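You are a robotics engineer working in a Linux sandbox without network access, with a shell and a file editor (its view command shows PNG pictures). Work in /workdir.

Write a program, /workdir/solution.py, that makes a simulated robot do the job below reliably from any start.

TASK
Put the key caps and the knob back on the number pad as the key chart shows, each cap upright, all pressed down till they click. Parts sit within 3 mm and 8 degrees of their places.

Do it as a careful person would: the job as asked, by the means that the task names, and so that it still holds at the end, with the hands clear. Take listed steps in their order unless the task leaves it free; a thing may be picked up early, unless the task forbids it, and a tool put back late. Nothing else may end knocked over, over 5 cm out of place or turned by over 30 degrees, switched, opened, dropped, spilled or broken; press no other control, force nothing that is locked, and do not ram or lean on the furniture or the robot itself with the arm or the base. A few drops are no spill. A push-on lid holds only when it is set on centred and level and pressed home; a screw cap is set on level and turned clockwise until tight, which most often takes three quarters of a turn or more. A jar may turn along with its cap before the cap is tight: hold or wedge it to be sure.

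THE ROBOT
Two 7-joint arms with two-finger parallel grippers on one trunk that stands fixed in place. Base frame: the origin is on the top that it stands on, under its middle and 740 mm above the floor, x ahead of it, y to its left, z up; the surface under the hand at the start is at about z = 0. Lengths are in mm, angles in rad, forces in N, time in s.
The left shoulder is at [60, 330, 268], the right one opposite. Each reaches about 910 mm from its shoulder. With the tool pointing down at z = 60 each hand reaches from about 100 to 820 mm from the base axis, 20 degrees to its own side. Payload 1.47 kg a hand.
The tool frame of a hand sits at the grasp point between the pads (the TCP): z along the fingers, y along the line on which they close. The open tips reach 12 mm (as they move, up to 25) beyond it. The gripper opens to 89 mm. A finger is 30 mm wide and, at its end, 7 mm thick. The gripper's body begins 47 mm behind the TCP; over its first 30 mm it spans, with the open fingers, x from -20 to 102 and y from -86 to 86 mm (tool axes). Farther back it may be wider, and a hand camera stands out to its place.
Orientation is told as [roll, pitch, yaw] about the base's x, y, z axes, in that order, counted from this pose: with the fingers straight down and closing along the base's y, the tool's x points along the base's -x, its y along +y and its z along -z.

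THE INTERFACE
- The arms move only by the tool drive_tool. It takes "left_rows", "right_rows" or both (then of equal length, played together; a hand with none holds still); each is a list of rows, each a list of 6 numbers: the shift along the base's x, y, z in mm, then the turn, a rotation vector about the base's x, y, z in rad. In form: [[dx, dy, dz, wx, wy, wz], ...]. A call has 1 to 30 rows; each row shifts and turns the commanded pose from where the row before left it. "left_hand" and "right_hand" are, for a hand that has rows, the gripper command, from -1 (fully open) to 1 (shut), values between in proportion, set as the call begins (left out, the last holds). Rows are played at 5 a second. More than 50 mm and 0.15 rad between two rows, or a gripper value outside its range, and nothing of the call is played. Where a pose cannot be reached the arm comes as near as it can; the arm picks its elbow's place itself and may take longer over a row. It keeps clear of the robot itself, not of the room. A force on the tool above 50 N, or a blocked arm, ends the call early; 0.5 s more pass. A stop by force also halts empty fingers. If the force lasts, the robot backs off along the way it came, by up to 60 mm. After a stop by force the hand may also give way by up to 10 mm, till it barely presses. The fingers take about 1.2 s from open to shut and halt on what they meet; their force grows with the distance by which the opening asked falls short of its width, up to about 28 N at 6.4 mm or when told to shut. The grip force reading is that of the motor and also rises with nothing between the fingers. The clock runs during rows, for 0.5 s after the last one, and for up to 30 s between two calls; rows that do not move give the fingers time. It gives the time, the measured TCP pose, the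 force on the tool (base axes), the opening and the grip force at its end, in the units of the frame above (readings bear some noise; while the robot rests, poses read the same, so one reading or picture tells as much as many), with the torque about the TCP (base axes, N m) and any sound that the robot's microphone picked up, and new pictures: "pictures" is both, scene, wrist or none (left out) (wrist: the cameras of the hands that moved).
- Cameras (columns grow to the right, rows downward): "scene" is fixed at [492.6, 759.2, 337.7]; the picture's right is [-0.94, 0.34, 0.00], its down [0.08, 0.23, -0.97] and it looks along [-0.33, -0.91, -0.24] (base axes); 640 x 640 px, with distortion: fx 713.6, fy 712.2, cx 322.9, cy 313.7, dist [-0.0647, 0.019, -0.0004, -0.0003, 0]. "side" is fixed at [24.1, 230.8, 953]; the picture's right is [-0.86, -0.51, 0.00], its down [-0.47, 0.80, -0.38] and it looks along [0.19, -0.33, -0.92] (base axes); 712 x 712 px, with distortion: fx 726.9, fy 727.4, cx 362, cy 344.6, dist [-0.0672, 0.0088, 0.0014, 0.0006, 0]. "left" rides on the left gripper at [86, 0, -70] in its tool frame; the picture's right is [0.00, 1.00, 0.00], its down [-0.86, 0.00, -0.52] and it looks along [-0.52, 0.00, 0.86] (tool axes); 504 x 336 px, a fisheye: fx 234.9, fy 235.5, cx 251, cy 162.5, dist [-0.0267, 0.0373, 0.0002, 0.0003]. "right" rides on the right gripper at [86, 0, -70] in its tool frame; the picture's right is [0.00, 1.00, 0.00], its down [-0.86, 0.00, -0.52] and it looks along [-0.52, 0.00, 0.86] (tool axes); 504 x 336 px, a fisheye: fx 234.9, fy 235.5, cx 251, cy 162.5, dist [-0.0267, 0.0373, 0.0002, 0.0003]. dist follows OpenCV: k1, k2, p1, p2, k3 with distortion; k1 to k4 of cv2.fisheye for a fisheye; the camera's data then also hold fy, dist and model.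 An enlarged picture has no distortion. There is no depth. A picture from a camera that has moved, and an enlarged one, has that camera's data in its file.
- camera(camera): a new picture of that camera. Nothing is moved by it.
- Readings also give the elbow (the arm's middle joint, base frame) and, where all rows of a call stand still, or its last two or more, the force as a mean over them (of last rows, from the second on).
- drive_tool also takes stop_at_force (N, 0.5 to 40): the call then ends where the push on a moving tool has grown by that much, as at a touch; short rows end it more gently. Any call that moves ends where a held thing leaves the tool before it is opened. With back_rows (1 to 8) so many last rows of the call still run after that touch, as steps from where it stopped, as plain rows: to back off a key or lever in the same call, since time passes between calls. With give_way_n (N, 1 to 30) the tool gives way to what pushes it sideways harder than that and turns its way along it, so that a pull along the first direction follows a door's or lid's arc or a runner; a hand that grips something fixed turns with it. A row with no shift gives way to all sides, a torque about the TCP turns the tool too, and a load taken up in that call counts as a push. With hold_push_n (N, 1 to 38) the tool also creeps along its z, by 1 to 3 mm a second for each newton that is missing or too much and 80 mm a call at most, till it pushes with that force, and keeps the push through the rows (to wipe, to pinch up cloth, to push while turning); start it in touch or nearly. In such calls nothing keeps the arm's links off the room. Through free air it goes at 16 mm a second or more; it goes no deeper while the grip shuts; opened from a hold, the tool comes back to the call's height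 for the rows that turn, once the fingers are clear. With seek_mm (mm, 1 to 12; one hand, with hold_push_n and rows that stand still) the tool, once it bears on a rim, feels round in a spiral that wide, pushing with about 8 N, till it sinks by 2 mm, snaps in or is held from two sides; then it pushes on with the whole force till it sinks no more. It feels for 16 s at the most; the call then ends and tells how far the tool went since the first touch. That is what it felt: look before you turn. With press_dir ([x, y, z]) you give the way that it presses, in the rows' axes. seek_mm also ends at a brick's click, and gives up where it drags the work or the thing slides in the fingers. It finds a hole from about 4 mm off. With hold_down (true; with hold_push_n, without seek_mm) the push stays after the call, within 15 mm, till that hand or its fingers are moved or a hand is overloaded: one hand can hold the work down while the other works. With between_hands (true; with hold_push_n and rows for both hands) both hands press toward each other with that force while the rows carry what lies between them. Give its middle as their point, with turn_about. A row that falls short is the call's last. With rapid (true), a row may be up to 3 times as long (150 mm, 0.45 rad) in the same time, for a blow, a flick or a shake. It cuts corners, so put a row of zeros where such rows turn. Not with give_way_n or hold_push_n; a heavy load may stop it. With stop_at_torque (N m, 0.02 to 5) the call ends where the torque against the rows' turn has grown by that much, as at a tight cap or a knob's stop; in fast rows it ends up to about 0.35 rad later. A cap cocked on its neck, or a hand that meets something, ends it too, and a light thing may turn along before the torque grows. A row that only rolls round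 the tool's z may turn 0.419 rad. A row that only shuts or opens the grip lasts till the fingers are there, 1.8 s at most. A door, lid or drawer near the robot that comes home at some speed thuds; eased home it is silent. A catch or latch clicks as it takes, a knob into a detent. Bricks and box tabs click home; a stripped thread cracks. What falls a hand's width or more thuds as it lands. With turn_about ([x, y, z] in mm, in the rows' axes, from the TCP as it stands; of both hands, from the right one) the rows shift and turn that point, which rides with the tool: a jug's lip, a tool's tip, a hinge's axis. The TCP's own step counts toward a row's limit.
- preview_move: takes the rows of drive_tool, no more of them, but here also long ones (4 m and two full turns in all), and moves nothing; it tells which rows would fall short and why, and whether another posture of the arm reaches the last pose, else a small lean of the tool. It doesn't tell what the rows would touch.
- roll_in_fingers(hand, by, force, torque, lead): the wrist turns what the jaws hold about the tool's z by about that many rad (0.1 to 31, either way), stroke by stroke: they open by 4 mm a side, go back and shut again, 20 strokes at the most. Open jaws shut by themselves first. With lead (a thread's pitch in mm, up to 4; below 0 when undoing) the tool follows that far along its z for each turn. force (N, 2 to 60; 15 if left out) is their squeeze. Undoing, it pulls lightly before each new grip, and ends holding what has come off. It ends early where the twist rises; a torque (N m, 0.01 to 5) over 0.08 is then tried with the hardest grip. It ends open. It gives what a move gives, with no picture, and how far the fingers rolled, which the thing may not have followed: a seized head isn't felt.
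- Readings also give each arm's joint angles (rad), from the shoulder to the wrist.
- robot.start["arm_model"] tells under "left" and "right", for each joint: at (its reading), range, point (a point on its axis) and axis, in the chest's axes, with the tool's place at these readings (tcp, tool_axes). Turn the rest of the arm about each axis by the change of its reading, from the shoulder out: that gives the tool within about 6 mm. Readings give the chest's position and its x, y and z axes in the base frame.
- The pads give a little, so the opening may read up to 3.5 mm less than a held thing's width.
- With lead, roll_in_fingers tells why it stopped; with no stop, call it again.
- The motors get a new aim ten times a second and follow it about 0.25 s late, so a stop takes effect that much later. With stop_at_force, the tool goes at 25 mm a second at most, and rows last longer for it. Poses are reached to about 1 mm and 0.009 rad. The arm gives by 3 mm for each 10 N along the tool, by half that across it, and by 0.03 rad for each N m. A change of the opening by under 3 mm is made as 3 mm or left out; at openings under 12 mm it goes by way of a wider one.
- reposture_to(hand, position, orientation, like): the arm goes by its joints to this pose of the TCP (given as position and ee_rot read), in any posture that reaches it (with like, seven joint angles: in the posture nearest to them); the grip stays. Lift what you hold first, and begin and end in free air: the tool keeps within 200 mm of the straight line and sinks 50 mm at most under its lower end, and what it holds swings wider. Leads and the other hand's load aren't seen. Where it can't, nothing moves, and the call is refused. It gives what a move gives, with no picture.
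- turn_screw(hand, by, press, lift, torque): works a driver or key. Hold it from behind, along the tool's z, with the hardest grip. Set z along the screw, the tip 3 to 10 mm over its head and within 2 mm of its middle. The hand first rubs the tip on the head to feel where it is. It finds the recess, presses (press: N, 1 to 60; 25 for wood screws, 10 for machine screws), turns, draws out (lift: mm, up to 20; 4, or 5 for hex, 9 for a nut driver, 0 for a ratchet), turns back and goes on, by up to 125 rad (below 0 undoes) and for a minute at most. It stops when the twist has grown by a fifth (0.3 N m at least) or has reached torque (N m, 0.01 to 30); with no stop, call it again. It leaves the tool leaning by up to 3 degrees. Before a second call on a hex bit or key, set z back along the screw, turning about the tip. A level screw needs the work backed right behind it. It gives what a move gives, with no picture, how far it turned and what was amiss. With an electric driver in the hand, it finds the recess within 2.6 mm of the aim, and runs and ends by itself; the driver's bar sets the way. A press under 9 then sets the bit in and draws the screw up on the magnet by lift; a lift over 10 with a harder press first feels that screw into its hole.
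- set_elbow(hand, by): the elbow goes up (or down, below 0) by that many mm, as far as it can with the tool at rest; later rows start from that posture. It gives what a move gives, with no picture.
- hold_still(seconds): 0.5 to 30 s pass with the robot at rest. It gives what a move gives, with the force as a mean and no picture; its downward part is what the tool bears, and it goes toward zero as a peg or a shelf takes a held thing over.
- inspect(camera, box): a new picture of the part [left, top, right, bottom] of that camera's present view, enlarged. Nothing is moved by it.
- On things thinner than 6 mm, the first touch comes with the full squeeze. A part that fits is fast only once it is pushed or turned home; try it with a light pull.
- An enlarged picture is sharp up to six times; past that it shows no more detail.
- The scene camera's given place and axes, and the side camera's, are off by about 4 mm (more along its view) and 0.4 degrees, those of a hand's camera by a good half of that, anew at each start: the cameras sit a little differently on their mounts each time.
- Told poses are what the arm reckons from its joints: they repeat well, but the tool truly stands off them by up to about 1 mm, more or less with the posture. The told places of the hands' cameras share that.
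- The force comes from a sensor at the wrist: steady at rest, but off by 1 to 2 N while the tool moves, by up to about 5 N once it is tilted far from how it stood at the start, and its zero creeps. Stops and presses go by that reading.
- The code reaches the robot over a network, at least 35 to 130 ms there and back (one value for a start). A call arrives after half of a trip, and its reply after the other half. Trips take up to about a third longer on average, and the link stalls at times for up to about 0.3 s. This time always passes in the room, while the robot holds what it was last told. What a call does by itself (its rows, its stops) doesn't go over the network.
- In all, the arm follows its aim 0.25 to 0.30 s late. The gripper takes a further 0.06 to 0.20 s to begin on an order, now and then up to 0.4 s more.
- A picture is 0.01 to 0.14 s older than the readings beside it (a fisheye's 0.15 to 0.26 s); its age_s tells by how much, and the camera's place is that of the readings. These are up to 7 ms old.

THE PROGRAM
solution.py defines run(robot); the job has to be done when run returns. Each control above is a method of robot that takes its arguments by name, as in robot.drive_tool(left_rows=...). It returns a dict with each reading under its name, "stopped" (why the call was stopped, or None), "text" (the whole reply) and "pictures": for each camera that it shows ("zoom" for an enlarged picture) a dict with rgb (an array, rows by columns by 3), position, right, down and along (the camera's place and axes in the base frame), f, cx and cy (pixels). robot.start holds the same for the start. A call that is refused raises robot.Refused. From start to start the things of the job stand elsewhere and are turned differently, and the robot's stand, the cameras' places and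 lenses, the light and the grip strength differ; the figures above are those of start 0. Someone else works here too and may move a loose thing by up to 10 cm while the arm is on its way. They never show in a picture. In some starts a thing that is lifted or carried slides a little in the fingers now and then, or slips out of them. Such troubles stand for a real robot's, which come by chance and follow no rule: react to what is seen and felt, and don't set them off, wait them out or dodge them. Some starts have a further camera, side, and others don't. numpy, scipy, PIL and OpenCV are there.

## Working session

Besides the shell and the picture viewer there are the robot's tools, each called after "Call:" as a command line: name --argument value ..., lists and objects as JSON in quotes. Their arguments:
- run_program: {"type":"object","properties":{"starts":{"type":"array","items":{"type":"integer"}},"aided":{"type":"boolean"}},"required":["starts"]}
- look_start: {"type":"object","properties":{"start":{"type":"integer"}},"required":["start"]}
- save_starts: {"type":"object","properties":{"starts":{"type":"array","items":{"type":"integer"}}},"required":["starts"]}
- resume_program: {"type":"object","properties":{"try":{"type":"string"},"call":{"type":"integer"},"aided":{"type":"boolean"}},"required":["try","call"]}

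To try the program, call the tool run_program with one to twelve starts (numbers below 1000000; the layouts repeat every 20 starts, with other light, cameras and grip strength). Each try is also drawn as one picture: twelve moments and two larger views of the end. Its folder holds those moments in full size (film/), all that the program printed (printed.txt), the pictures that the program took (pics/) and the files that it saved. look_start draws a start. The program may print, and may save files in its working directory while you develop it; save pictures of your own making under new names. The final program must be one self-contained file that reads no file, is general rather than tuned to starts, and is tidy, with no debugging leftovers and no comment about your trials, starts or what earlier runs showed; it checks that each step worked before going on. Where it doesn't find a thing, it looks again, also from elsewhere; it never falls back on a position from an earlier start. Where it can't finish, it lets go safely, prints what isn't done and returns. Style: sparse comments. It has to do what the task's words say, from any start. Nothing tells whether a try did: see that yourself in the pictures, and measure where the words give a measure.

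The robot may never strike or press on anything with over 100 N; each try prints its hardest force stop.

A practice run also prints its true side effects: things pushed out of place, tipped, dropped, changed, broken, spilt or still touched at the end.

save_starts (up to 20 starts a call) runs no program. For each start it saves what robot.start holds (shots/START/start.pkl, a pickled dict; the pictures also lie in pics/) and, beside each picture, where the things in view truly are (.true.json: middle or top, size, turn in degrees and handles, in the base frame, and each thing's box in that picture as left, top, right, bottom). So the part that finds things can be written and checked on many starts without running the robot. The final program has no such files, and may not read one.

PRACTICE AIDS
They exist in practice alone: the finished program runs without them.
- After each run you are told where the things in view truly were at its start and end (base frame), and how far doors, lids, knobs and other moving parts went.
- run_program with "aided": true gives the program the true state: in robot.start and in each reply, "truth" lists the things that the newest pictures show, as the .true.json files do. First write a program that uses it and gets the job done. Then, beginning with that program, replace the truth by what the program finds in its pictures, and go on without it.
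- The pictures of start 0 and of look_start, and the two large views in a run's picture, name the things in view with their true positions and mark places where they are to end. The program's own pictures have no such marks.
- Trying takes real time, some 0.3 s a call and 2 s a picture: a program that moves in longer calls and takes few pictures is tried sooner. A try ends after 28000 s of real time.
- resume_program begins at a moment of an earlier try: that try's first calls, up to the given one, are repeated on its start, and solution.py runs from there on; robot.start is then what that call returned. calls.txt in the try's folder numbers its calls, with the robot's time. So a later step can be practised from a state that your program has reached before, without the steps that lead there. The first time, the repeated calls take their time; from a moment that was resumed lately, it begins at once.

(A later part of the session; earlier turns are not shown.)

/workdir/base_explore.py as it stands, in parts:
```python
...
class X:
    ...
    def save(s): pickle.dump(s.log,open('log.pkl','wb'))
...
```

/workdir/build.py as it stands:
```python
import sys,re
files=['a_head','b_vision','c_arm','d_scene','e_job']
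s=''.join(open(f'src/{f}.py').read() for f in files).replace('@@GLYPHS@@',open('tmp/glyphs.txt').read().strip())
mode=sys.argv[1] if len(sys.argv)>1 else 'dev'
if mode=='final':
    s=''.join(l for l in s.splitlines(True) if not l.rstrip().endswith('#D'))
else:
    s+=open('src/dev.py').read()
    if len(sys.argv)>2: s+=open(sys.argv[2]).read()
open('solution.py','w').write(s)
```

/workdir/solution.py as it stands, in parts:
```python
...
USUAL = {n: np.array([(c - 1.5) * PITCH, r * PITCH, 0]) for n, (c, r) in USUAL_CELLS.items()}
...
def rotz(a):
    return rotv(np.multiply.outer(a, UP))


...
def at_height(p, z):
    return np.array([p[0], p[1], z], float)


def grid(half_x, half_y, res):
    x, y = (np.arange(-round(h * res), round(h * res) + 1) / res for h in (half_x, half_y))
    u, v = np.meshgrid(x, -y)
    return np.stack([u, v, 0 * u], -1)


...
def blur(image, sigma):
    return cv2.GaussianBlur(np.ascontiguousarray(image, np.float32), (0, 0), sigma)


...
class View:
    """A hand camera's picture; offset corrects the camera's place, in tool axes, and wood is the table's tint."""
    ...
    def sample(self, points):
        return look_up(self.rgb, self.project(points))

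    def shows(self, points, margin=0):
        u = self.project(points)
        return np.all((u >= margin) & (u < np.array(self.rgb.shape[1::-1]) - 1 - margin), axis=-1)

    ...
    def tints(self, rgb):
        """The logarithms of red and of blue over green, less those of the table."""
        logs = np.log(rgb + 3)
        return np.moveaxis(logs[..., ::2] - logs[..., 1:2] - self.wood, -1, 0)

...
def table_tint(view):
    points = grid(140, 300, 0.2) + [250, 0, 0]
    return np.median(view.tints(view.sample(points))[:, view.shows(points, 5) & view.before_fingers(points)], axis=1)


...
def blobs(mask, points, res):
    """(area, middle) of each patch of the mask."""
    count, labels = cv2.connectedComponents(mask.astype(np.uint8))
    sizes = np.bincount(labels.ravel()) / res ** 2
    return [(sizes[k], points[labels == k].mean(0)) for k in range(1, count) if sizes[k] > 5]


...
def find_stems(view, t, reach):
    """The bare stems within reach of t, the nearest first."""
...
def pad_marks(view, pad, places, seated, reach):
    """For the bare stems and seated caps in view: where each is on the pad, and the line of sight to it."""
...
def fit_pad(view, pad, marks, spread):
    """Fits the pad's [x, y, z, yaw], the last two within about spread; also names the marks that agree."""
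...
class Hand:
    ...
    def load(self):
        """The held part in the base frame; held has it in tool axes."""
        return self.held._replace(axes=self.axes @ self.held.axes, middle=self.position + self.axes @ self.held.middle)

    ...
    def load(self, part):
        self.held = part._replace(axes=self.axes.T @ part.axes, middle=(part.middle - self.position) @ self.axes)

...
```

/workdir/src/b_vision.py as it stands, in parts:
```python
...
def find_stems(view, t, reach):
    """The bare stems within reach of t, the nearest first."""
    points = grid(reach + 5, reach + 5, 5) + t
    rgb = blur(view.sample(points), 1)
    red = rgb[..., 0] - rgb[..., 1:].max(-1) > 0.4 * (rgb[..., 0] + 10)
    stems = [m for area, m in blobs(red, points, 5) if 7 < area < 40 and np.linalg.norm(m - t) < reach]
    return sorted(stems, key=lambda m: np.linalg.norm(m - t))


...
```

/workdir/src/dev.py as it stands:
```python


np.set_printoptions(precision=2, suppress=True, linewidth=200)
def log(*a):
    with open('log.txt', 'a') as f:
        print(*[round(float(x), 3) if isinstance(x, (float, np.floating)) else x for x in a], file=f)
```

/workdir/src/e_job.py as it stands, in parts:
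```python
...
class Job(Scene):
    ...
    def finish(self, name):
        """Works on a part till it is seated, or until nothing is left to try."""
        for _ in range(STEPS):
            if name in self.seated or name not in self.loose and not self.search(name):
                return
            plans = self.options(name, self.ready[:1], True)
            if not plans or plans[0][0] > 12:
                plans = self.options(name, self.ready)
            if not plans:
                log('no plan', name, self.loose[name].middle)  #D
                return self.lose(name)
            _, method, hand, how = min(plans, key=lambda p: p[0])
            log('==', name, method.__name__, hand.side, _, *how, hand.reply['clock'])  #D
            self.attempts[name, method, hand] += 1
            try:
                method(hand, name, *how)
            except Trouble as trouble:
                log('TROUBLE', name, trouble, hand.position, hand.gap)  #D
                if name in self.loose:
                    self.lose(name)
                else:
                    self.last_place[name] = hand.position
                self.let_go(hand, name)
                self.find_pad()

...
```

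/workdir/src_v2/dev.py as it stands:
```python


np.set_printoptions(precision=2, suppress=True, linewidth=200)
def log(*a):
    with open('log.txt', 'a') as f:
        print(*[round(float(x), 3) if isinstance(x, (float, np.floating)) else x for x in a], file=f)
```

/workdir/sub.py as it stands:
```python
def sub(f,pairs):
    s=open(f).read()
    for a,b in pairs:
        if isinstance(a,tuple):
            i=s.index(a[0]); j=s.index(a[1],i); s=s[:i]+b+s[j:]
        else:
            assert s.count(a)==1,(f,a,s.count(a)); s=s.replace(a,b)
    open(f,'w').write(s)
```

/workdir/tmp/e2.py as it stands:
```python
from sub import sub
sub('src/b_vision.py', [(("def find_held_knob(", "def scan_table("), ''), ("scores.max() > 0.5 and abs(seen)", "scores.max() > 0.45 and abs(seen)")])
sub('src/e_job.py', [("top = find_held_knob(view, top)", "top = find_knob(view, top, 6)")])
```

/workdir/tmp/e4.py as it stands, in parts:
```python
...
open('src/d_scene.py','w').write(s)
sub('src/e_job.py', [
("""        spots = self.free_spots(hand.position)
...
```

```bash
cd /workdir && cat > tmp/ov71.py <<'EOF'
import glob, json, os, sys
import numpy as np, cv2
from PIL import Image, ImageDraw
sys.path.insert(0,'/workdir')
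import solution as S
d='runs/028_start71'
tiles=[]
for f in sorted(glob.glob(d+'/pics/*_zoom.json'),key=lambda p:int(os.path.basename(p).split('_')[0])):
    j=json.load(open(f)); z=j['position'][2]
    n=int(os.path.basename(f).split('_')[0])
    if not 285<z<295 or n>850: continue
    j['rgb']=np.array(Image.open(f[:-5]+'.png').convert('RGB')); v=S.View(j)
    a=np.radians(-81.5); R=S.rotz(a); pad=np.r_[np.array([277,-80,0.])-R@S.PAD_MIDDLE,a]
    stems=S.find_stems(v,np.array([277,-80,19.8]),100)
    print(n,np.round(j['position']),np.round(j['along'],2),'stems',len(stems))
    im=Image.fromarray(cv2.resize(j['rgb'],(380,380))); ImageDraw.Draw(im).text((3,3),str(n),fill=(255,255,0)); tiles.append(np.array(im))
while len(tiles)%4: tiles.append(tiles[0]*0)
Image.fromarray(np.vstack([np.hstack(tiles[i:i+4]) for i in range(0,len(tiles),4)])).save('tmp/ov71.png')
EOF
python3 - < tmp/ov71.py
```

```text
73 [278. -81. 291.] [-0.1   0.24 -0.97] stems 18
147 [275. -80. 290.] [-0.26  0.   -0.96] stems 11
251 [274. -80. 290.] [-0.26 -0.   -0.97] stems 6
268 [275. -79. 290.] [ 0.   -0.27 -0.96] stems 5
292 [274. -81. 290.] [ 0.   -0.26 -0.97] stems 7
317 [276. -79. 291.] [ 0.24  0.1  -0.97] stems 14
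403 [274. -80. 289.] [-0.24  0.1  -0.97] stems 5
420 [275. -80. 290.] [ 0.   -0.26 -0.96] stems 5
443 [275. -81. 289.] [ 0.   -0.26 -0.97] stems 6
466 [276. -80. 291.] [ 0.24  0.1  -0.96] stems 13
837 [274. -80. 290.] [ 0.   -0.26 -0.96] stems 1
```

View /workdir/tmp/ov71.png

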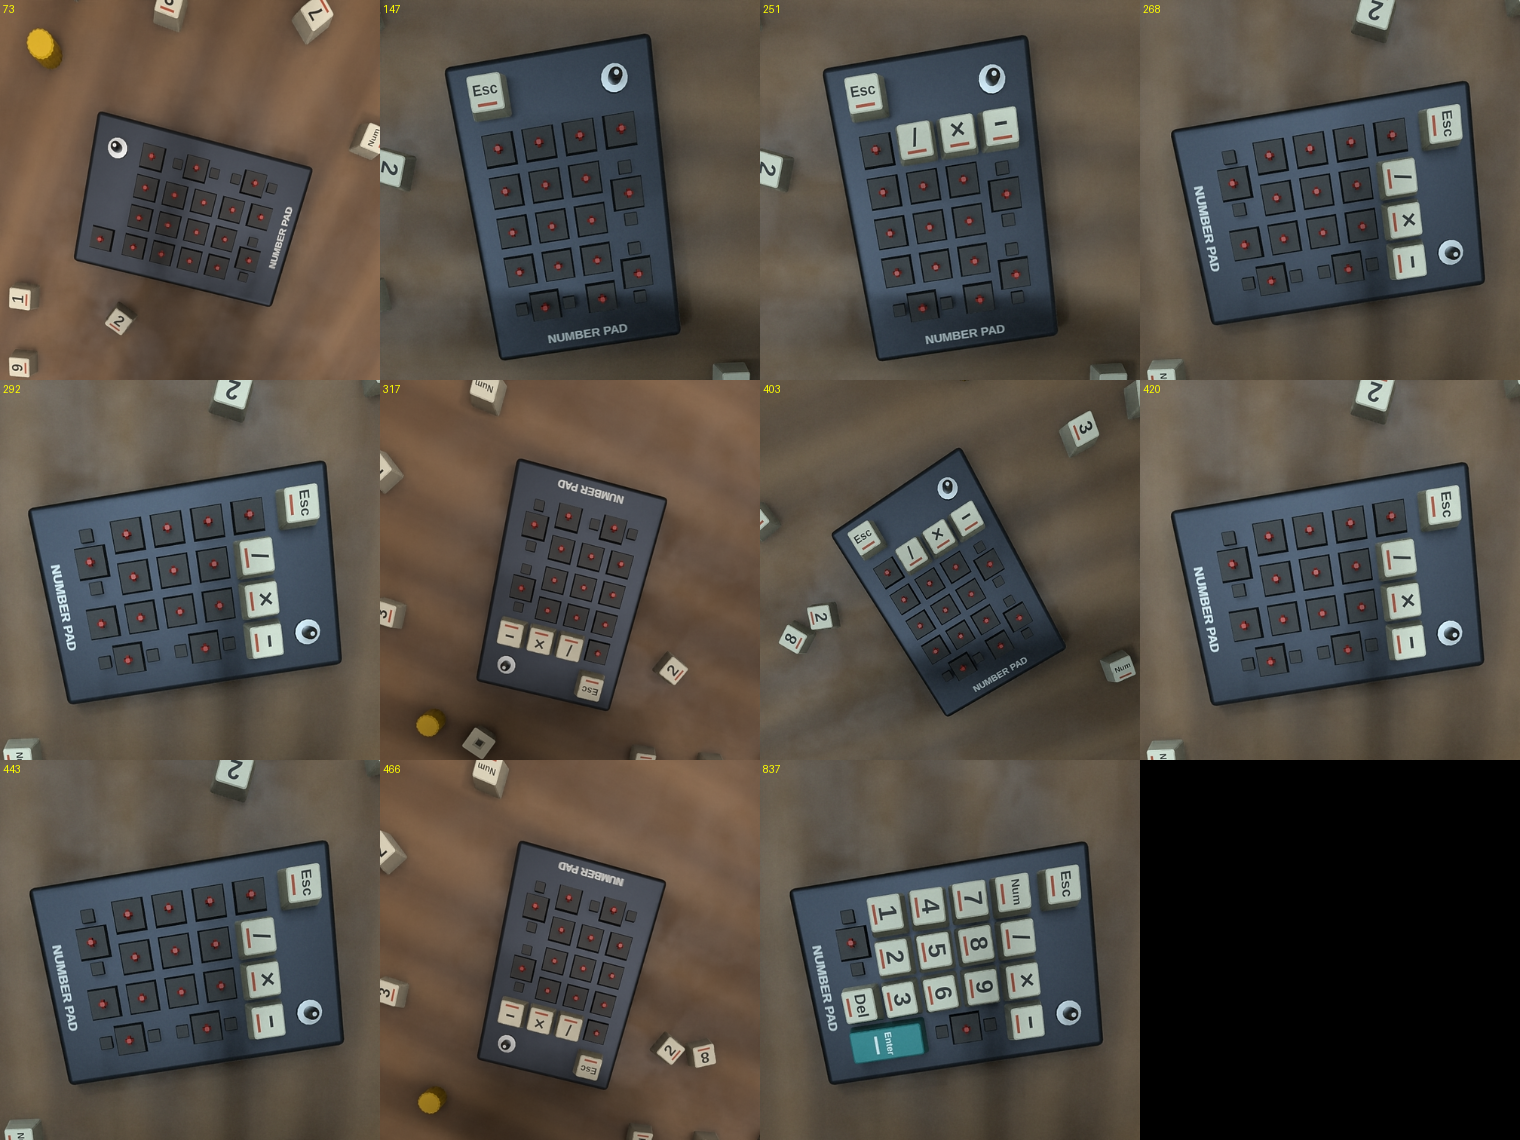

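```bash
cd /workdir && ls runs/028_start71/pics | head -12; cat > tmp/stemtint.py <<'EOF'
import glob, json, os, sys, pickle
import numpy as np, cv2
from PIL import Image
sys.path.insert(0,'/workdir')
import solution as S
def load(f):
    j=json.load(open(f)); j['rgb']=np.array(Image.open(f[:-5]+'.png').convert('RGB')); return j
d='runs/028_start71'
for f in sorted(glob.glob(d+'/pics/00[0-5]*.json')): 
    j=json.load(open(f)); print(f,{k:(v if not isinstance(v,list) else np.round(v,1).tolist()) for k,v in j.items()})
EOF
python3 - < tmp/stemtint.py | cut -c1-400; ls shots | tr '\n' ' '
```

```text
000_left.json
000_left.png
000_right.json
000_right.png
000_scene.json
000_scene.png
000_side.json
000_side.png
003_left.json
003_left.png
004_zoom.json
004_zoom.png
runs/028_start71/pics/000_left.json {'position': [373.4, 59.9, 347.5], 'right': [-0.0, 1.0, -0.0], 'down': [0.9, 0.0, 0.5], 'along': [0.5, -0.0, -0.9], 'f': 234.9, 'cx': 251.0, 'cy': 162.5, 'fy': 235.5, 'dist': [-0.0, 0.0, 0.0, 0.0], 'model': 'fisheye', 'age_s': 0.17}
runs/028_start71/pics/000_right.json {'position': [265.0, -300.5, 403.8], 'right': [-0.0, 1.0, -0.0], 'down': [0.9, 0.0, 0.5], 'along': [0.5, -0.0, -0.9], 'f': 234.9, 'cx': 251.0, 'cy': 162.5, 'fy': 235.5, 'dist': [-0.0, 0.0, 0.0, 0.0], 'model': 'fisheye', 'age_s': 0.227}
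runs/028_start71/pics/000_scene.json {'position': [289.6, 756.3, 303.9], 'right': [-1.0, 0.0, 0.0], 'down': [0.0, 0.2, -1.0], 'along': [-0.0, -1.0, -0.2], 'f': 811.8, 'cx': 322.9, 'cy': 313.7, 'fy': 810.2, 'dist': [-0.1, 0.0, -0.0, -0.0, 0.0], 'model': 'radial', 'age_s': 0.052}
runs/028_start71/pics/000_side.json {'position': [16.9, -132.8, 967.7], 'right': [0.2, -1.0, 0.0], 'down': [-0.9, -0.2, -0.3], 'along': [0.3, 0.1, -0.9], 'f': 864.6, 'cx': 362.0, 'cy': 344.6, 'fy': 865.3, 'dist': [-0.1, 0.0, 0.0, 0.0, 0.0], 'model': 'radial', 'age_s': 0.03}
runs/028_start71/pics/003_left.json {'position': [210.5, 60.9, 381.4], 'right': [-0.0, 1.0, -0.0], 'down': [0.5, 0.0, 0.9], 'along': [0.9, 0.0, -0.5], 'f': 234.9, 'cx': 251.0, 'cy': 162.5, 'fy': 235.5, 'dist': [-0.0, 0.0, 0.0, 0.0], 'model': 'fisheye', 'age_s': 0.19}
runs/028_start71/pics/004_zoom.json {'position': [210.5, 61.0, 381.6], 'right': [-0.0, 1.0, -0.0], 'down': [0.5, 0.0, 0.9], 'along': [0.9, 0.0, -0.5], 'f': 720.9, 'cx': 491.0, 'cy': 315.5, 'age_s': 0.189}
0 1 10 11 12 13 14 15 16 17 18 19 2 3 4 5 6 7 8 9 
```

```bash
cd /workdir && cat > tmp/stemtint.py <<'EOF'
import glob, json, os, sys, pickle
import numpy as np, cv2
from PIL import Image
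sys.path.insert(0,'/workdir')
import solution as S
def load(f):
    j=json.load(open(f)); j['rgb']=np.array(Image.open(f[:-5]+'.png').convert('RGB')); return j
data=[]
for d in sorted(glob.glob('runs/028_start*')+glob.glob('runs/023_start*')+glob.glob('runs/025_start*')+glob.glob('runs/024_start*')):
    woods={s:S.table_tint(S.View(load(f'{d}/pics/000_{s}.json'))) for s in('left','right')}
    fs=sorted(glob.glob(d+'/pics/*_zoom.json'),key=lambda p:int(os.path.basename(p).split('_')[0]))
    zs=[json.load(open(f))['position'][2] for f in fs]
    i=next(k for k,z in enumerate(zs) if 285<z<295)
    v=S.View(load(fs[i]))
    mid=np.r_[v.eye[:2],0]
    best=None
    for a in np.radians(np.arange(-115,-64,6)):
      for dx in (0,):
        pad=np.r_[mid-S.rotz(a)@S.PAD_MIDDLE,a]
        for reach in (9,5):
            pad,agree=S.fit_pad(v,pad,S.pad_marks(v,pad,S.USUAL,set(),reach),np.array([3,0.1]))
        if best is None or len(agree)>best[0]: best=len(agree),pad
        if len(agree)>=17: break
      if best[0]>=17: break
    for k in range(i,i+5):
        j=load(fs[k]); v=S.View(j)
        pts=S.grid(62,85,1)@S.rotz(best[1][3]).T+best[1][:3]+S.rotz(best[1][3])@S.PAD_MIDDLE
        loc=S.grid(62,85,1); m=((abs(loc[...,0])>56)|(abs(loc[...,1])>79))&v.shows(pts,2)
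        t=np.median(v.tints(v.sample(pts))[:,m],axis=1)
        side=min(woods,key=lambda s:np.linalg.norm(woods[s]-t))
        data.append((fs[k],woods[side],best[1],side))
    print(d,best[0],{s:np.round(w,2).tolist() for s,w in woods.items()},[x[3][0] for x in data[-5:]])
pickle.dump(data,open('tmp/stemdata.pkl','wb'))
EOF
python3 - < tmp/stemtint.py | cut -c1-200
```

```text
runs/023_start41 18 {'left': [0.22, -0.2], 'right': [0.19, -0.18]} ['r', 'r', 'l', 'r', 'l']
runs/023_start42 18 {'left': [0.25, -0.27], 'right': [0.26, -0.27]} ['r', 'l', 'l', 'l', 'l']
runs/023_start44 18 {'left': [0.25, -0.26], 'right': [0.23, -0.26]} ['l', 'r', 'l', 'r', 'r']
runs/023_start45 18 {'left': [0.27, -0.33], 'right': [0.24, -0.28]} ['r', 'r', 'r', 'r', 'r']
runs/023_start46 17 {'left': [0.24, -0.25], 'right': [0.2, -0.24]} ['r', 'l', 'l', 'r', 'l']
runs/023_start48 18 {'left': [0.32, -0.35], 'right': [0.16, -0.24]} ['l', 'l', 'l', 'r', 'r']
runs/023_start49 18 {'left': [0.27, -0.29], 'right': [0.23, -0.26]} ['l', 'l', 'l', 'r', 'r']
runs/023_start51 18 {'left': [0.3, -0.29], 'right': [0.28, -0.29]} ['l', 'l', 'l', 'r', 'l']
runs/023_start53 18 {'left': [0.29, -0.28], 'right': [0.28, -0.28]} ['l', 'l', 'l', 'l', 'r']
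runs/023_start54 18 {'left': [0.3, -0.29], 'right': [0.25, -0.24]} ['l', 'l', 'l', 'r', 'l']
runs/023_start57 18 {'left': [0.21, -0.23], 'right': [0.18, -0.16]} ['r', 'l', 'l', 'r', 'r']
runs/023_start59 18 {'left': [0.24, -0.3], 'right': [0.31, -0.35]} ['l', 'l', 'l', 'r', 'r']
runs/024_start0 18 {'left': [0.3, -0.29], 'right': [0.26, -0.27]} ['r', 'l', 'l', 'r', 'l']
runs/024_start12 18 {'left': [0.28, -0.33], 'right': [0.46, -0.44]} ['l', 'l', 'l', 'r', 'r']
runs/024_start3 18 {'left': [0.24, -0.32], 'right': [0.24, -0.28]} ['r', 'r', 'r', 'r', 'r']
runs/024_start7 18 {'left': [0.24, -0.26], 'right': [0.24, -0.25]} ['r', 'l', 'l', 'l', 'l']
runs/024_start8 18 {'left': [0.29, -0.34], 'right': [0.3, -0.3]} ['l', 'l', 'l', 'r', 'l']
runs/024_start9 18 {'left': [0.23, -0.26], 'right': [0.25, -0.25]} ['l', 'l', 'l', 'r', 'r']
runs/025_start0 18 {'left': [0.3, -0.29], 'right': [0.26, -0.27]} ['r', 'l', 'l', 'r', 'l']
runs/025_start13 18 {'left': [0.21, -0.24], 'right': [0.2, -0.21]} ['l', 'l', 'l', 'r', 'l']
runs/025_start14 18 {'left': [0.27, -0.25], 'right': [0.25, -0.26]} ['l', 'l', 'l', 'r', 'r']
runs/025_start2 18 {'left': [0.3, -0.3], 'right': [0.28, -0.27]} ['r', 'l', 'l', 'r', 'l']
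runs/025_start4 18 {'left': [0.25, -0.28], 'right': [0.27, -0.29]} ['l', 'l', 'l', 'r', 'r']
runs/025_start6 18 {'left': [0.27, -0.28], 'right': [0.24, -0.26]} ['r', 'r', 'l', 'r', 'l']
runs/028_start60 18 {'left': [0.23, -0.23], 'right': [0.36, -0.27]} ['l', 'l', 'l', 'r', 'r']
runs/028_start62 17 {'left': [0.28, -0.31], 'right': [0.29, -0.31]} ['l', 'l', 'r', 'r', 'r']
runs/028_start63 18 {'left': [0.26, -0.26], 'right': [0.26, -0.23]} ['r', 'r', 'l', 'r', 'l']
runs/028_start67 18 {'left': [0.29, -0.28], 'right': [0.26, -0.24]} ['r', 'l', 'l', 'r', 'l']
runs/028_start69 18 {'left': [0.26, -0.3], 'right': [0.23, -0.27]} ['l', 'l', 'l', 'r', 'l']
runs/028_start70 18 {'left': [0.29, -0.31], 'right': [0.24, -0.26]} ['l', 'l', 'l', 'r', 'l']
runs/028_start71 18 {'left': [0.23, -0.23], 'right': [0.1, -0.17]} ['l', 'l', 'l', 'r', 'r']
runs/028_start72 18 {'left': [0.3, -0.27], 'right': [0.25, -0.25]} ['l', 'l', 'l', 'r', 'r']
runs/028_start75 18 {'left': [0.26, -0.35], 'right': [0.22, -0.28]} ['r', 'l', 'l', 'r', 'r']
runs/028_start76 18 {'left': [0.26, -0.28], 'right': [0.28, -0.29]} ['l', 'l', 'l', 'r', 'r']
runs/028_start78 18 {'left': [0.25, -0.3], 'right': [0.23, -0.29]} ['l', 'l', 'l', 'r', 'l']
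runs/028_start79 18 {'left': [0.29, -0.27], 'right': [0.26, -0.26]} ['r', 'r', 'l', 'r', 'r']
```

```bash
cd /workdir && cat > tmp/stemtest.py <<'EOF'
import glob, json, os, sys, pickle
import numpy as np, cv2
from PIL import Image
sys.path.insert(0,'/workdir')
import solution as S
def load(f):
    j=json.load(open(f)); j['rgb']=np.array(Image.open(f[:-5]+'.png').convert('RGB')); return j
data=pickle.load(open('tmp/stemdata.pkl','rb'))
def mk(kind,T):
    def find(view,t,reach):
        points=S.grid(reach+5,reach+5,5)+t
        rgb=S.blur(view.sample(points),1)
        if kind=='old': red=rgb[...,0]-rgb[...,1:].max(-1)>0.4*(rgb[...,0]+10)
        elif kind=='tint': red=view.tints(rgb)[0]>T
        st=[(a,m) for a,m in S.blobs(red,points,5) if np.linalg.norm(m-t)<reach]
        st.sort(key=lambda s:np.linalg.norm(s[1]-t))
        if st: areas.append(st[0][0])
        return [m for a,m in st if 7<a<40]
    return find
for cast in (0,-0.2,0.2):
  ref={}
  for kind,T in [('old',0),('tint',0.1),('tint',0.2),('tint',0.25),('tint',0.3),('tint',0.4)]:
    S.find_stems=mk(kind,T); areas=[]; n=[]; rms=[]; dev=[]
    for f,wood,pad0,side in data:
        j=load(f); j['rgb']=np.clip(j['rgb']*np.array([np.exp(cast),1,1]),0,255).astype(np.uint8)
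        v=S.View(j,wood=wood+[cast,0])
        marks=S.pad_marks(v,pad0,S.USUAL,set(),7)
        pad,agree=S.fit_pad(v,pad0,marks,np.array([4,0.05])); n.append(len(agree))
        if len(agree)>5:
            model,rays=(np.array(c) for c in zip(*marks.values()))
            dd=model@S.rotz(pad[3]).T+pad[:3]-v.eye; e=dd[:,:2]-rays[:,:2]*dd[:,2:]/rays[:,2:]
            rms.append(np.sqrt((e**2).sum(1).mean()))
            if kind=='old': ref[f]=pad
            elif f in ref: dev.append(pad-ref[f])
    n=np.array(n)
    print(cast,kind,T,'agree min/p5/mean',n.min(),np.percentile(n,5),n.mean().round(2),'rms %.3f/%.3f'%(np.mean(rms),np.max(rms)),'area p1/50/99',np.percentile(areas,[1,50,99]).round(1),
          '' if not dev else ('dev',np.mean(dev,0).round(2).tolist(),np.std(dev,0).round(2).tolist()),flush=True)
EOF
python3 - < tmp/stemtest.py | cut -c1-220
```

```text
0 old 0 agree min/p5/mean 0 18.0 17.57 rms 0.075/0.133 area p1/50/99 [10.4 16.9 25.8] 
0 tint 0.1 agree min/p5/mean 0 18.0 17.58 rms 0.071/0.120 area p1/50/99 [15.2 21.3 33. ] ('dev', [0.01, -0.01, 0.05, 0.0], [0.01, 0.02, 0.08, 0.0])
0 tint 0.2 agree min/p5/mean 0 18.0 17.58 rms 0.072/0.119 area p1/50/99 [13.2 19.3 29.5] ('dev', [0.0, -0.01, 0.02, 0.0], [0.01, 0.01, 0.06, 0.0])
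0 tint 0.25 agree min/p5/mean 0 18.0 17.58 rms 0.073/0.117 area p1/50/99 [12.1 18.4 28. ] ('dev', [0.0, -0.01, -0.01, 0.0], [0.01, 0.01, 0.06, 0.0])
0 tint 0.3 agree min/p5/mean 0 18.0 17.58 rms 0.075/0.121 area p1/50/99 [10.9 17.5 26.5] ('dev', [0.0, -0.0, -0.05, 0.0], [0.01, 0.01, 0.05, 0.0])
0 tint 0.4 agree min/p5/mean 0 11.0 16.74 rms 0.093/0.157 area p1/50/99 [ 5.8 15.9 23.9] ('dev', [0.0, -0.0, -0.23, -0.0], [0.02, 0.02, 0.19, 0.0])
-0.2 old 0 agree min/p5/mean 0 3.0 14.15 rms 0.115/0.244 area p1/50/99 [ 5.3 13.8 20.7] 
-0.2 tint 0.1 agree min/p5/mean 0 18.0 17.58 rms 0.071/0.119 area p1/50/99 [15.2 21.4 33.1] ('dev', [0.03, -0.01, 0.36, 0.0], [0.04, 0.03, 0.25, 0.0])
-0.2 tint 0.2 agree min/p5/mean 0 18.0 17.58 rms 0.072/0.117 area p1/50/99 [13.2 19.3 29.6] ('dev', [0.02, -0.0, 0.33, 0.0], [0.04, 0.03, 0.24, 0.0])
-0.2 tint 0.25 agree min/p5/mean 0 18.0 17.58 rms 0.073/0.117 area p1/50/99 [12.1 18.4 28. ] ('dev', [0.02, -0.0, 0.3, 0.0], [0.03, 0.03, 0.23, 0.0])
-0.2 tint 0.3 agree min/p5/mean 0 18.0 17.58 rms 0.075/0.121 area p1/50/99 [10.9 17.5 26.5] ('dev', [0.02, 0.0, 0.26, 0.0], [0.03, 0.03, 0.22, 0.0])
-0.2 tint 0.4 agree min/p5/mean 0 11.0 16.73 rms 0.093/0.154 area p1/50/99 [ 5.9 15.9 23.9] ('dev', [0.02, 0.0, 0.13, 0.0], [0.03, 0.03, 0.19, 0.0])
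0.2 old 0 agree min/p5/mean 0 18.0 17.57 rms 0.068/0.112 area p1/50/99 [14.4 20.3 31.4] 
0.2 tint 0.1 agree min/p5/mean 0 18.0 17.59 rms 0.070/0.124 area p1/50/99 [14.9 21.  32. ] ('dev', [0.0, -0.0, -0.05, 0.0], [0.01, 0.01, 0.03, 0.0])
0.2 tint 0.2 agree min/p5/mean 0 18.0 17.58 rms 0.072/0.120 area p1/50/99 [12.9 19.  28.8] ('dev', [-0.0, -0.0, -0.08, -0.0], [0.01, 0.01, 0.03, 0.0])
0.2 tint 0.25 agree min/p5/mean 0 18.0 17.58 rms 0.073/0.120 area p1/50/99 [11.9 18.1 27.4] ('dev', [-0.0, 0.0, -0.11, -0.0], [0.01, 0.01, 0.05, 0.0])
0.2 tint 0.3 agree min/p5/mean 0 18.0 17.58 rms 0.076/0.124 area p1/50/99 [10.5 17.2 26. ] ('dev', [-0.01, 0.0, -0.16, -0.0], [0.02, 0.02, 0.07, 0.0])
0.2 tint 0.4 agree min/p5/mean 0 10.950000000000001 16.56 rms 0.094/0.182 area p1/50/99 [ 5.6 15.6 23.2] ('dev', [-0.0, 0.0, -0.34, -0.0], [0.04, 0.03, 0.24, 0.0])
```

```bash
cd /workdir && python3 - <<'EOF'
from sub import sub
sub('src/b_vision.py', [
 ("    rgb = blur(view.sample(points), 1)\n    red = rgb[..., 0] - rgb[..., 1:].max(-1) > 0.4 * (rgb[..., 0] + 10)\n",
  "    red = view.tints(blur(view.sample(points), 1))[0] > 0.25\n"),
])
EOF
cat > tmp/falsestems.py <<'EOF'
import glob, json, os, sys, pickle
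import numpy as np, cv2
from PIL import Image, ImageDraw
sys.path.insert(0,'/workdir')
import solution as S
def load(f):
    j=json.load(open(f)); j['rgb']=np.array(Image.open(f[:-5]+'.png').convert('RGB')); return j
data=pickle.load(open('tmp/stemdata.pkl','rb'))
old=S.find_stems
def new(view,t,reach):
    points=S.grid(reach+5,reach+5,5)+t
    red=view.tints(S.blur(view.sample(points),1))[0]>0.25
    return [m for a,m in S.blobs(red,points,5) if 7<a<40 and np.linalg.norm(m-t)<reach]
out=[]
for f,wood,pad,side in data[::2]:
    if 'start48' in f: continue
    v=S.View(load(f),wood=wood); R=S.rotz(pad[3]); slots=np.array([pad[:3]+R@S.USUAL[n] for n in S.CAPS])[:,:2]
    row=[]
    for fn in (old,new):
        st=np.array(fn(v,S.at_height(pad[:3]+R@S.PAD_MIDDLE,S.STEM_Z),110))
        row.append(int((S.cdist(st[:,:2],slots).min(1)>6).sum()))
    out.append(row)
out=np.array(out); print('false stems old/new mean',out.mean(0),'max',out.max(0))
d='runs/028_start71'; tiles=[]
for f in sorted(glob.glob(d+'/pics/*_zoom.json'),key=lambda p:int(os.path.basename(p).split('_')[0])):
    n=int(os.path.basename(f).split('_')[0]); j=json.load(open(f))
    if (130<n<146 or 825<n<1030) and j['position'][2]<284:
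        j=load(f); im=Image.fromarray(cv2.resize(j['rgb'],(260,260))); ImageDraw.Draw(im).text((3,3),f"{n} z{j['position'][2]:.0f} {np.round(j['position'][:2])}",fill=(255,255,0)); tiles.append(np.array(im))
while len(tiles)%6: tiles.append(tiles[0]*0)
Image.fromarray(np.vstack([np.hstack(tiles[i:i+6]) for i in range(0,len(tiles),6)])).save('tmp/ep71.png')
EOF
python3 - < tmp/falsestems.py
```

```text
false stems old/new mean [0.95454545 0.97727273] max [18 18]
```

View /workdir/tmp/ep71.png

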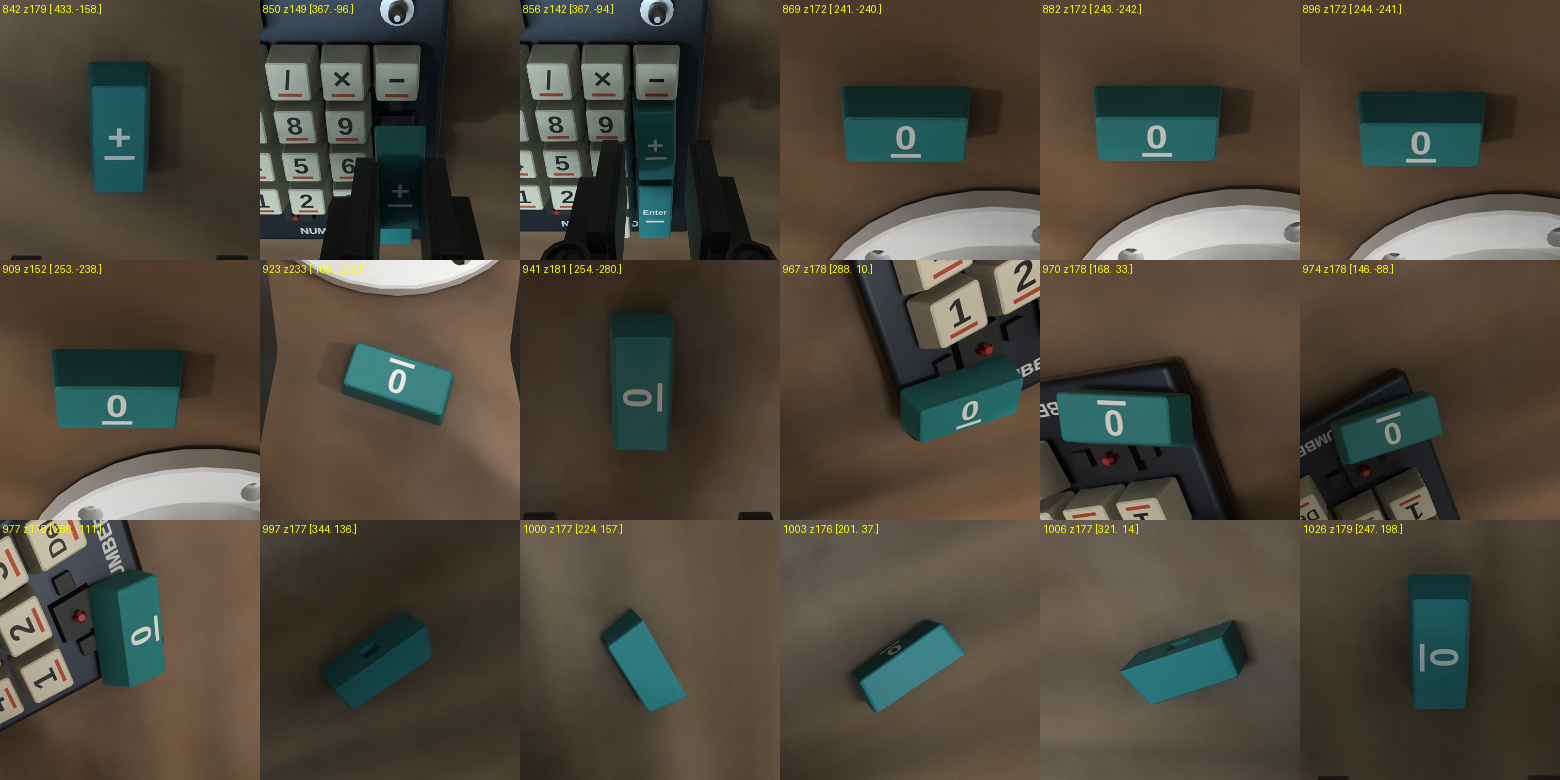

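```bash
cd /workdir && python3 - <<'EOF'
from sub import sub
sub('src/e_job.py', [
 ("                log('TROUBLE', name, trouble, hand.position, hand.gap)  #D\n",
  "                log('TROUBLE', name, trouble, hand.position, hand.gap)  #D\n                print(f'Setback with {name}: {trouble}')\n"),
])
EOF
python3 build.py dev && python3 -c "import solution"
```

```text
(no output)
```

Call:
run_program --starts '[71,70,78,67]'

```text
start 71: the program ran to its end; ended at 1335 s after 885 calls; force stops 0; side effects: none; picture: runs/029_start71/film.png
truly, at the start (base frame, mm): number pad middle [277.0, -80.0, 15.0], turned -81.0 degrees; volume knob middle [395.0, -136.0, 9.0], turned -142.0 degrees; key cap middle [436.0, -92.0, 7.0], turned -72.0 degrees; key cap middle [186.0, -168.0, 7.0], turned -88.0 degrees; key cap middle [443.0, 108.0, 7.0], turned -171.0 degrees; key cap middle [231.0, 193.0, 7.0], turned -81.0 degrees; key cap middle [396.0, -179.0, 7.0], turned 175.0 degrees; key cap middle [251.0, -215.0, 7.0], turned -31.0 degrees; key cap middle [419.0, -13.0, 7.0], turned -177.0 degrees; key cap middle [351.0, 67.0, 7.0], turned -72.0 degrees; long key cap middle [432.0, -310.0, 7.0], turned -96.0 degrees; key cap middle [222.0, 156.0, 7.0], turned -86.0 degrees; key cap middle [338.0, -229.0, 7.0], turned -8.0 degrees; key cap middle [331.0, 113.0, 7.0], turned -175.0 degrees; key cap middle [365.0, 17.0, 7.0], turned -76.0 degrees; key cap middle [296.0, 7.0, 7.0], turned 164.0 degrees
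truly, at the end (base frame, mm): number pad middle [277.0, -79.0, 15.0], turned -82.0 degrees; volume knob middle [334.0, -100.0, 27.0], turned 65.0 degrees; key cap middle [326.0, -43.0, 25.0], turned -82.0 degrees; key cap middle [304.0, -46.0, 25.0], turned -82.0 degrees; key cap middle [306.0, -65.0, 25.0], turned -80.0 degrees; key cap middle [309.0, -84.0, 25.0], turned -83.0 degrees; key cap middle [312.0, -103.0, 25.0], turned -82.0 degrees; key cap middle [285.0, -49.0, 25.0], turned -83.0 degrees; key cap middle [288.0, -68.0, 25.0], turned -81.0 degrees; key cap middle [290.0, -87.0, 25.0], turned -82.0 degrees; long key cap middle [284.0, -107.0, 25.0], turned -82.0 degrees; key cap middle [266.0, -52.0, 25.0], turned -82.0 degrees; key cap middle [269.0, -71.0, 25.0], turned -82.0 degrees; key cap middle [271.0, -90.0, 25.0], turned -84.0 degrees; key cap middle [247.0, -54.0, 25.0], turned -82.0 degrees; key cap middle [250.0, -73.0, 25.0], turned -82.0 degrees
Setback with /: it slipped out of the fingers
Setback with 3: it slipped out of the fingers
Setback with x: it slipped out of the fingers
Setback with 0: the arm fell short
Setback with 0: the arm fell short
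All parts are seated.

start 70: the program ran to its end; ended at 1245 s after 831 calls; force stops 0; side effects: none; picture: runs/029_start70/film.png
truly, at the start (base frame, mm): number pad middle [225.0, -50.0, 15.0], turned -94.0 degrees; volume knob middle [343.0, -151.0, 9.0], turned 71.0 degrees; key cap middle [293.0, -158.0, 7.0], turned -76.0 degrees; key cap middle [194.0, -155.0, 7.0], turned -81.0 degrees; key cap middle [314.0, 62.0, 7.0], turned 166.0 degrees; key cap middle [314.0, 202.0, 7.0], turned -104.0 degrees; key cap middle [350.0, -220.0, 7.0], turned -171.0 degrees; key cap middle [182.0, -246.0, 7.0], turned -27.0 degrees; key cap middle [373.0, 88.0, 7.0], turned -169.0 degrees; key cap middle [259.0, 73.0, 7.0], turned -67.0 degrees; long key cap middle [207.0, -332.0, 7.0], turned -74.0 degrees; key cap middle [131.0, 89.0, 7.0], turned -92.0 degrees; key cap middle [366.0, -93.0, 7.0], turned -12.0 degrees; key cap middle [215.0, 183.0, 7.0], turned 122.0 degrees; key cap middle [334.0, 7.0, 7.0], turned -174.0 degrees; key cap middle [120.0, -52.0, 7.0], turned -156.0 degrees
truly, at the end (base frame, mm): number pad middle [224.0, -52.0, 15.0], turned -91.0 degrees; volume knob middle [277.0, -82.0, 27.0], turned -30.0 degrees; key cap middle [278.0, -25.0, 25.0], turned -92.0 degrees; key cap middle [256.0, -25.0, 25.0], turned -90.0 degrees; key cap middle [256.0, -44.0, 25.0], turned -91.0 degrees; key cap middle [255.0, -63.0, 25.0], turned -92.0 degrees; key cap middle [255.0, -82.0, 25.0], turned -91.0 degrees; key cap middle [237.0, -24.0, 25.0], turned -92.0 degrees; key cap middle [237.0, -43.0, 25.0], turned -90.0 degrees; key cap middle [236.0, -62.0, 25.0], turned -91.0 degrees; long key cap middle [226.0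, -81.0, 25.0], turned -92.0 degrees; key cap middle [218.0, -24.0, 25.0], turned -91.0 degrees; key cap middle [218.0, -43.0, 25.0], turned -92.0 degrees; key cap middle [217.0, -62.0, 25.0], turned -92.0 degrees; key cap middle [199.0, -23.0, 25.0], turned -90.0 degrees; key cap middle [199.0, -42.0, 25.0], turned -91.0 degrees
Setback with Del: it slipped out of the fingers
Setback with Del: it slipped out of the fingers
Setback with 7: it slipped out of the fingers
All parts are seated.

start 78: the program ran to its end; ended at 1276 s after 834 calls; force stops 0; side effects: none; picture: runs/029_start78/film.png
truly, at the start (base frame, mm): number pad middle [323.0, -114.0, 15.0], turned -74.0 degrees; volume knob middle [339.0, -295.0, 9.0], turned 73.0 degrees; key cap middle [426.0, -208.0, 7.0], turned -86.0 degrees; key cap middle [178.0, -168.0, 7.0], turned -77.0 degrees; key cap middle [353.0, 45.0, 7.0], turned 166.0 degrees; key cap middle [398.0, 35.0, 7.0], turned -130.0 degrees; key cap middle [437.0, -260.0, 7.0], turned 138.0 degrees; key cap middle [250.0, -317.0, 7.0], turned -16.0 degrees; key cap middle [355.0, -4.0, 7.0], turned -150.0 degrees; key cap middle [192.0, -23.0, 7.0], turned -47.0 degrees; long key cap middle [398.0, -371.0, 7.0], turned -76.0 degrees; key cap middle [114.0, -44.0, 7.0], turned -136.0 degrees; key cap middle [394.0, -301.0, 7.0], turned -2.0 degrees; key cap middle [382.0, 96.0, 7.0], turned 127.0 degrees; key cap middle [436.0, -27.0, 7.0], turned 112.0 degrees; key cap middle [236.0, -14.0, 7.0], turned 163.0 degrees
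truly, at the end (base frame, mm): number pad middle [324.0, -114.0, 15.0], turned -74.0 degrees; volume knob middle [383.0, -127.0, 27.0], turned -22.0 degrees; key cap middle [367.0, -72.0, 25.0], turned -74.0 degrees; key cap middle [346.0, -78.0, 25.0], turned -73.0 degrees; key cap middle [351.0, -96.0, 25.0], turned -74.0 degrees; key cap middle [357.0, -115.0, 25.0], turned -74.0 degrees; key cap middle [362.0, -133.0, 25.0], turned -75.0 degrees; key cap middle [328.0, -83.0, 25.0], turned -76.0 degrees; key cap middle [333.0, -102.0, 25.0], turned -73.0 degrees; key cap middle [338.0, -120.0, 25.0], turned -72.0 degrees; long key cap middle [334.0, -141.0, 25.0], turned -72.0 degrees; key cap middle [310.0, -89.0, 25.0], turned -74.0 degrees; key cap middle [315.0, -107.0, 25.0], turned -75.0 degrees; key cap middle [320.0, -125.0, 25.0], turned -74.0 degrees; key cap middle [291.0, -94.0, 25.0], turned -75.0 degrees; key cap middle [296.0, -112.0, 25.0], turned -73.0 degrees
Setback with 2: it slipped out of the fingers
Setback with 7: it slipped out of the fingers
Setback with 7: it slipped out of the fingers
All parts are seated.

start 67: the program ran to its end; ended at 1351 s after 904 calls; force stops 0; side effects: none; picture: runs/029_start67/film.png
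truly, at the start (base frame, mm): number pad middle [344.0, -20.0, 15.0], turned -79.0 degrees; volume knob middle [436.0, -185.0, 9.0], turned -162.0 degrees; key cap middle [406.0, -113.0, 7.0], turned -98.0 degrees; key cap middle [236.0, -44.0, 7.0], turned -91.0 degrees; key cap middle [457.0, 152.0, 7.0], turned -80.0 degrees; key cap middle [367.0, 246.0, 7.0], turned -97.0 degrees; key cap middle [235.0, -130.0, 7.0], turned 1.0 degrees; key cap middle [140.0, -140.0, 7.0], turned -30.0 degrees; key cap middle [358.0, 139.0, 7.0], turned -177.0 degrees; key cap middle [205.0, 17.0, 7.0], turned -67.0 degrees; long key cap middle [461.0, -234.0, 7.0], turned -101.0 degrees; key cap middle [260.0, 255.0, 7.0], turned -89.0 degrees; key cap middle [194.0, -83.0, 7.0], turned 33.0 degrees; key cap middle [238.0, 210.0, 7.0], turned 130.0 degrees; key cap middle [385.0, 101.0, 7.0], turned -89.0 degrees; key cap middle [319.0, 111.0, 7.0], turned 137.0 degrees
truly, at the end (base frame, mm): number pad middle [344.0, -19.0, 15.0], turned -79.0 degrees; volume knob middle [403.0, -37.0, 27.0], turned 63.0 degrees; key cap middle [392.0, 19.0, 25.0], turned -79.0 degrees; key cap middle [370.0, 15.0, 25.0], turned -79.0 degrees; key cap middle [374.0, -4.0, 25.0], turned -79.0 degrees; key cap middle [377.0, -23.0, 25.0], turned -79.0 degrees; key cap middle [381.0, -41.0, 25.0], turned -78.0 degrees; key cap middle [351.0, 11.0, 25.0], turned -78.0 degrees; key cap middle [355.0, -8.0, 25.0], turned -80.0 degrees; key cap middle [359.0, -26.0, 25.0], turned -79.0 degrees; long key cap middle [353.0, -47.0, 25.0], turned -78.0 degrees; key cap middle [333.0, 7.0, 25.0], turned -78.0 degrees; key cap middle [336.0, -11.0, 25.0], turned -77.0 degrees; key cap middle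 [340.0, -30.0, 25.0], turned -78.0 degrees; key cap middle [314.0, 4.0, 25.0], turned -79.0 degrees; key cap middle [318.0, -15.0, 25.0], turned -79.0 degrees
Setback with Num: it does not go onto its stem
Setback with 6: the grip missed
Setback with 1: it slipped out of the fingers
Setback with -: it slipped out of the fingers
Setback with +: it slipped out of the fingers
Setback with 0: there is no free way for the arm
All parts are seated.
```

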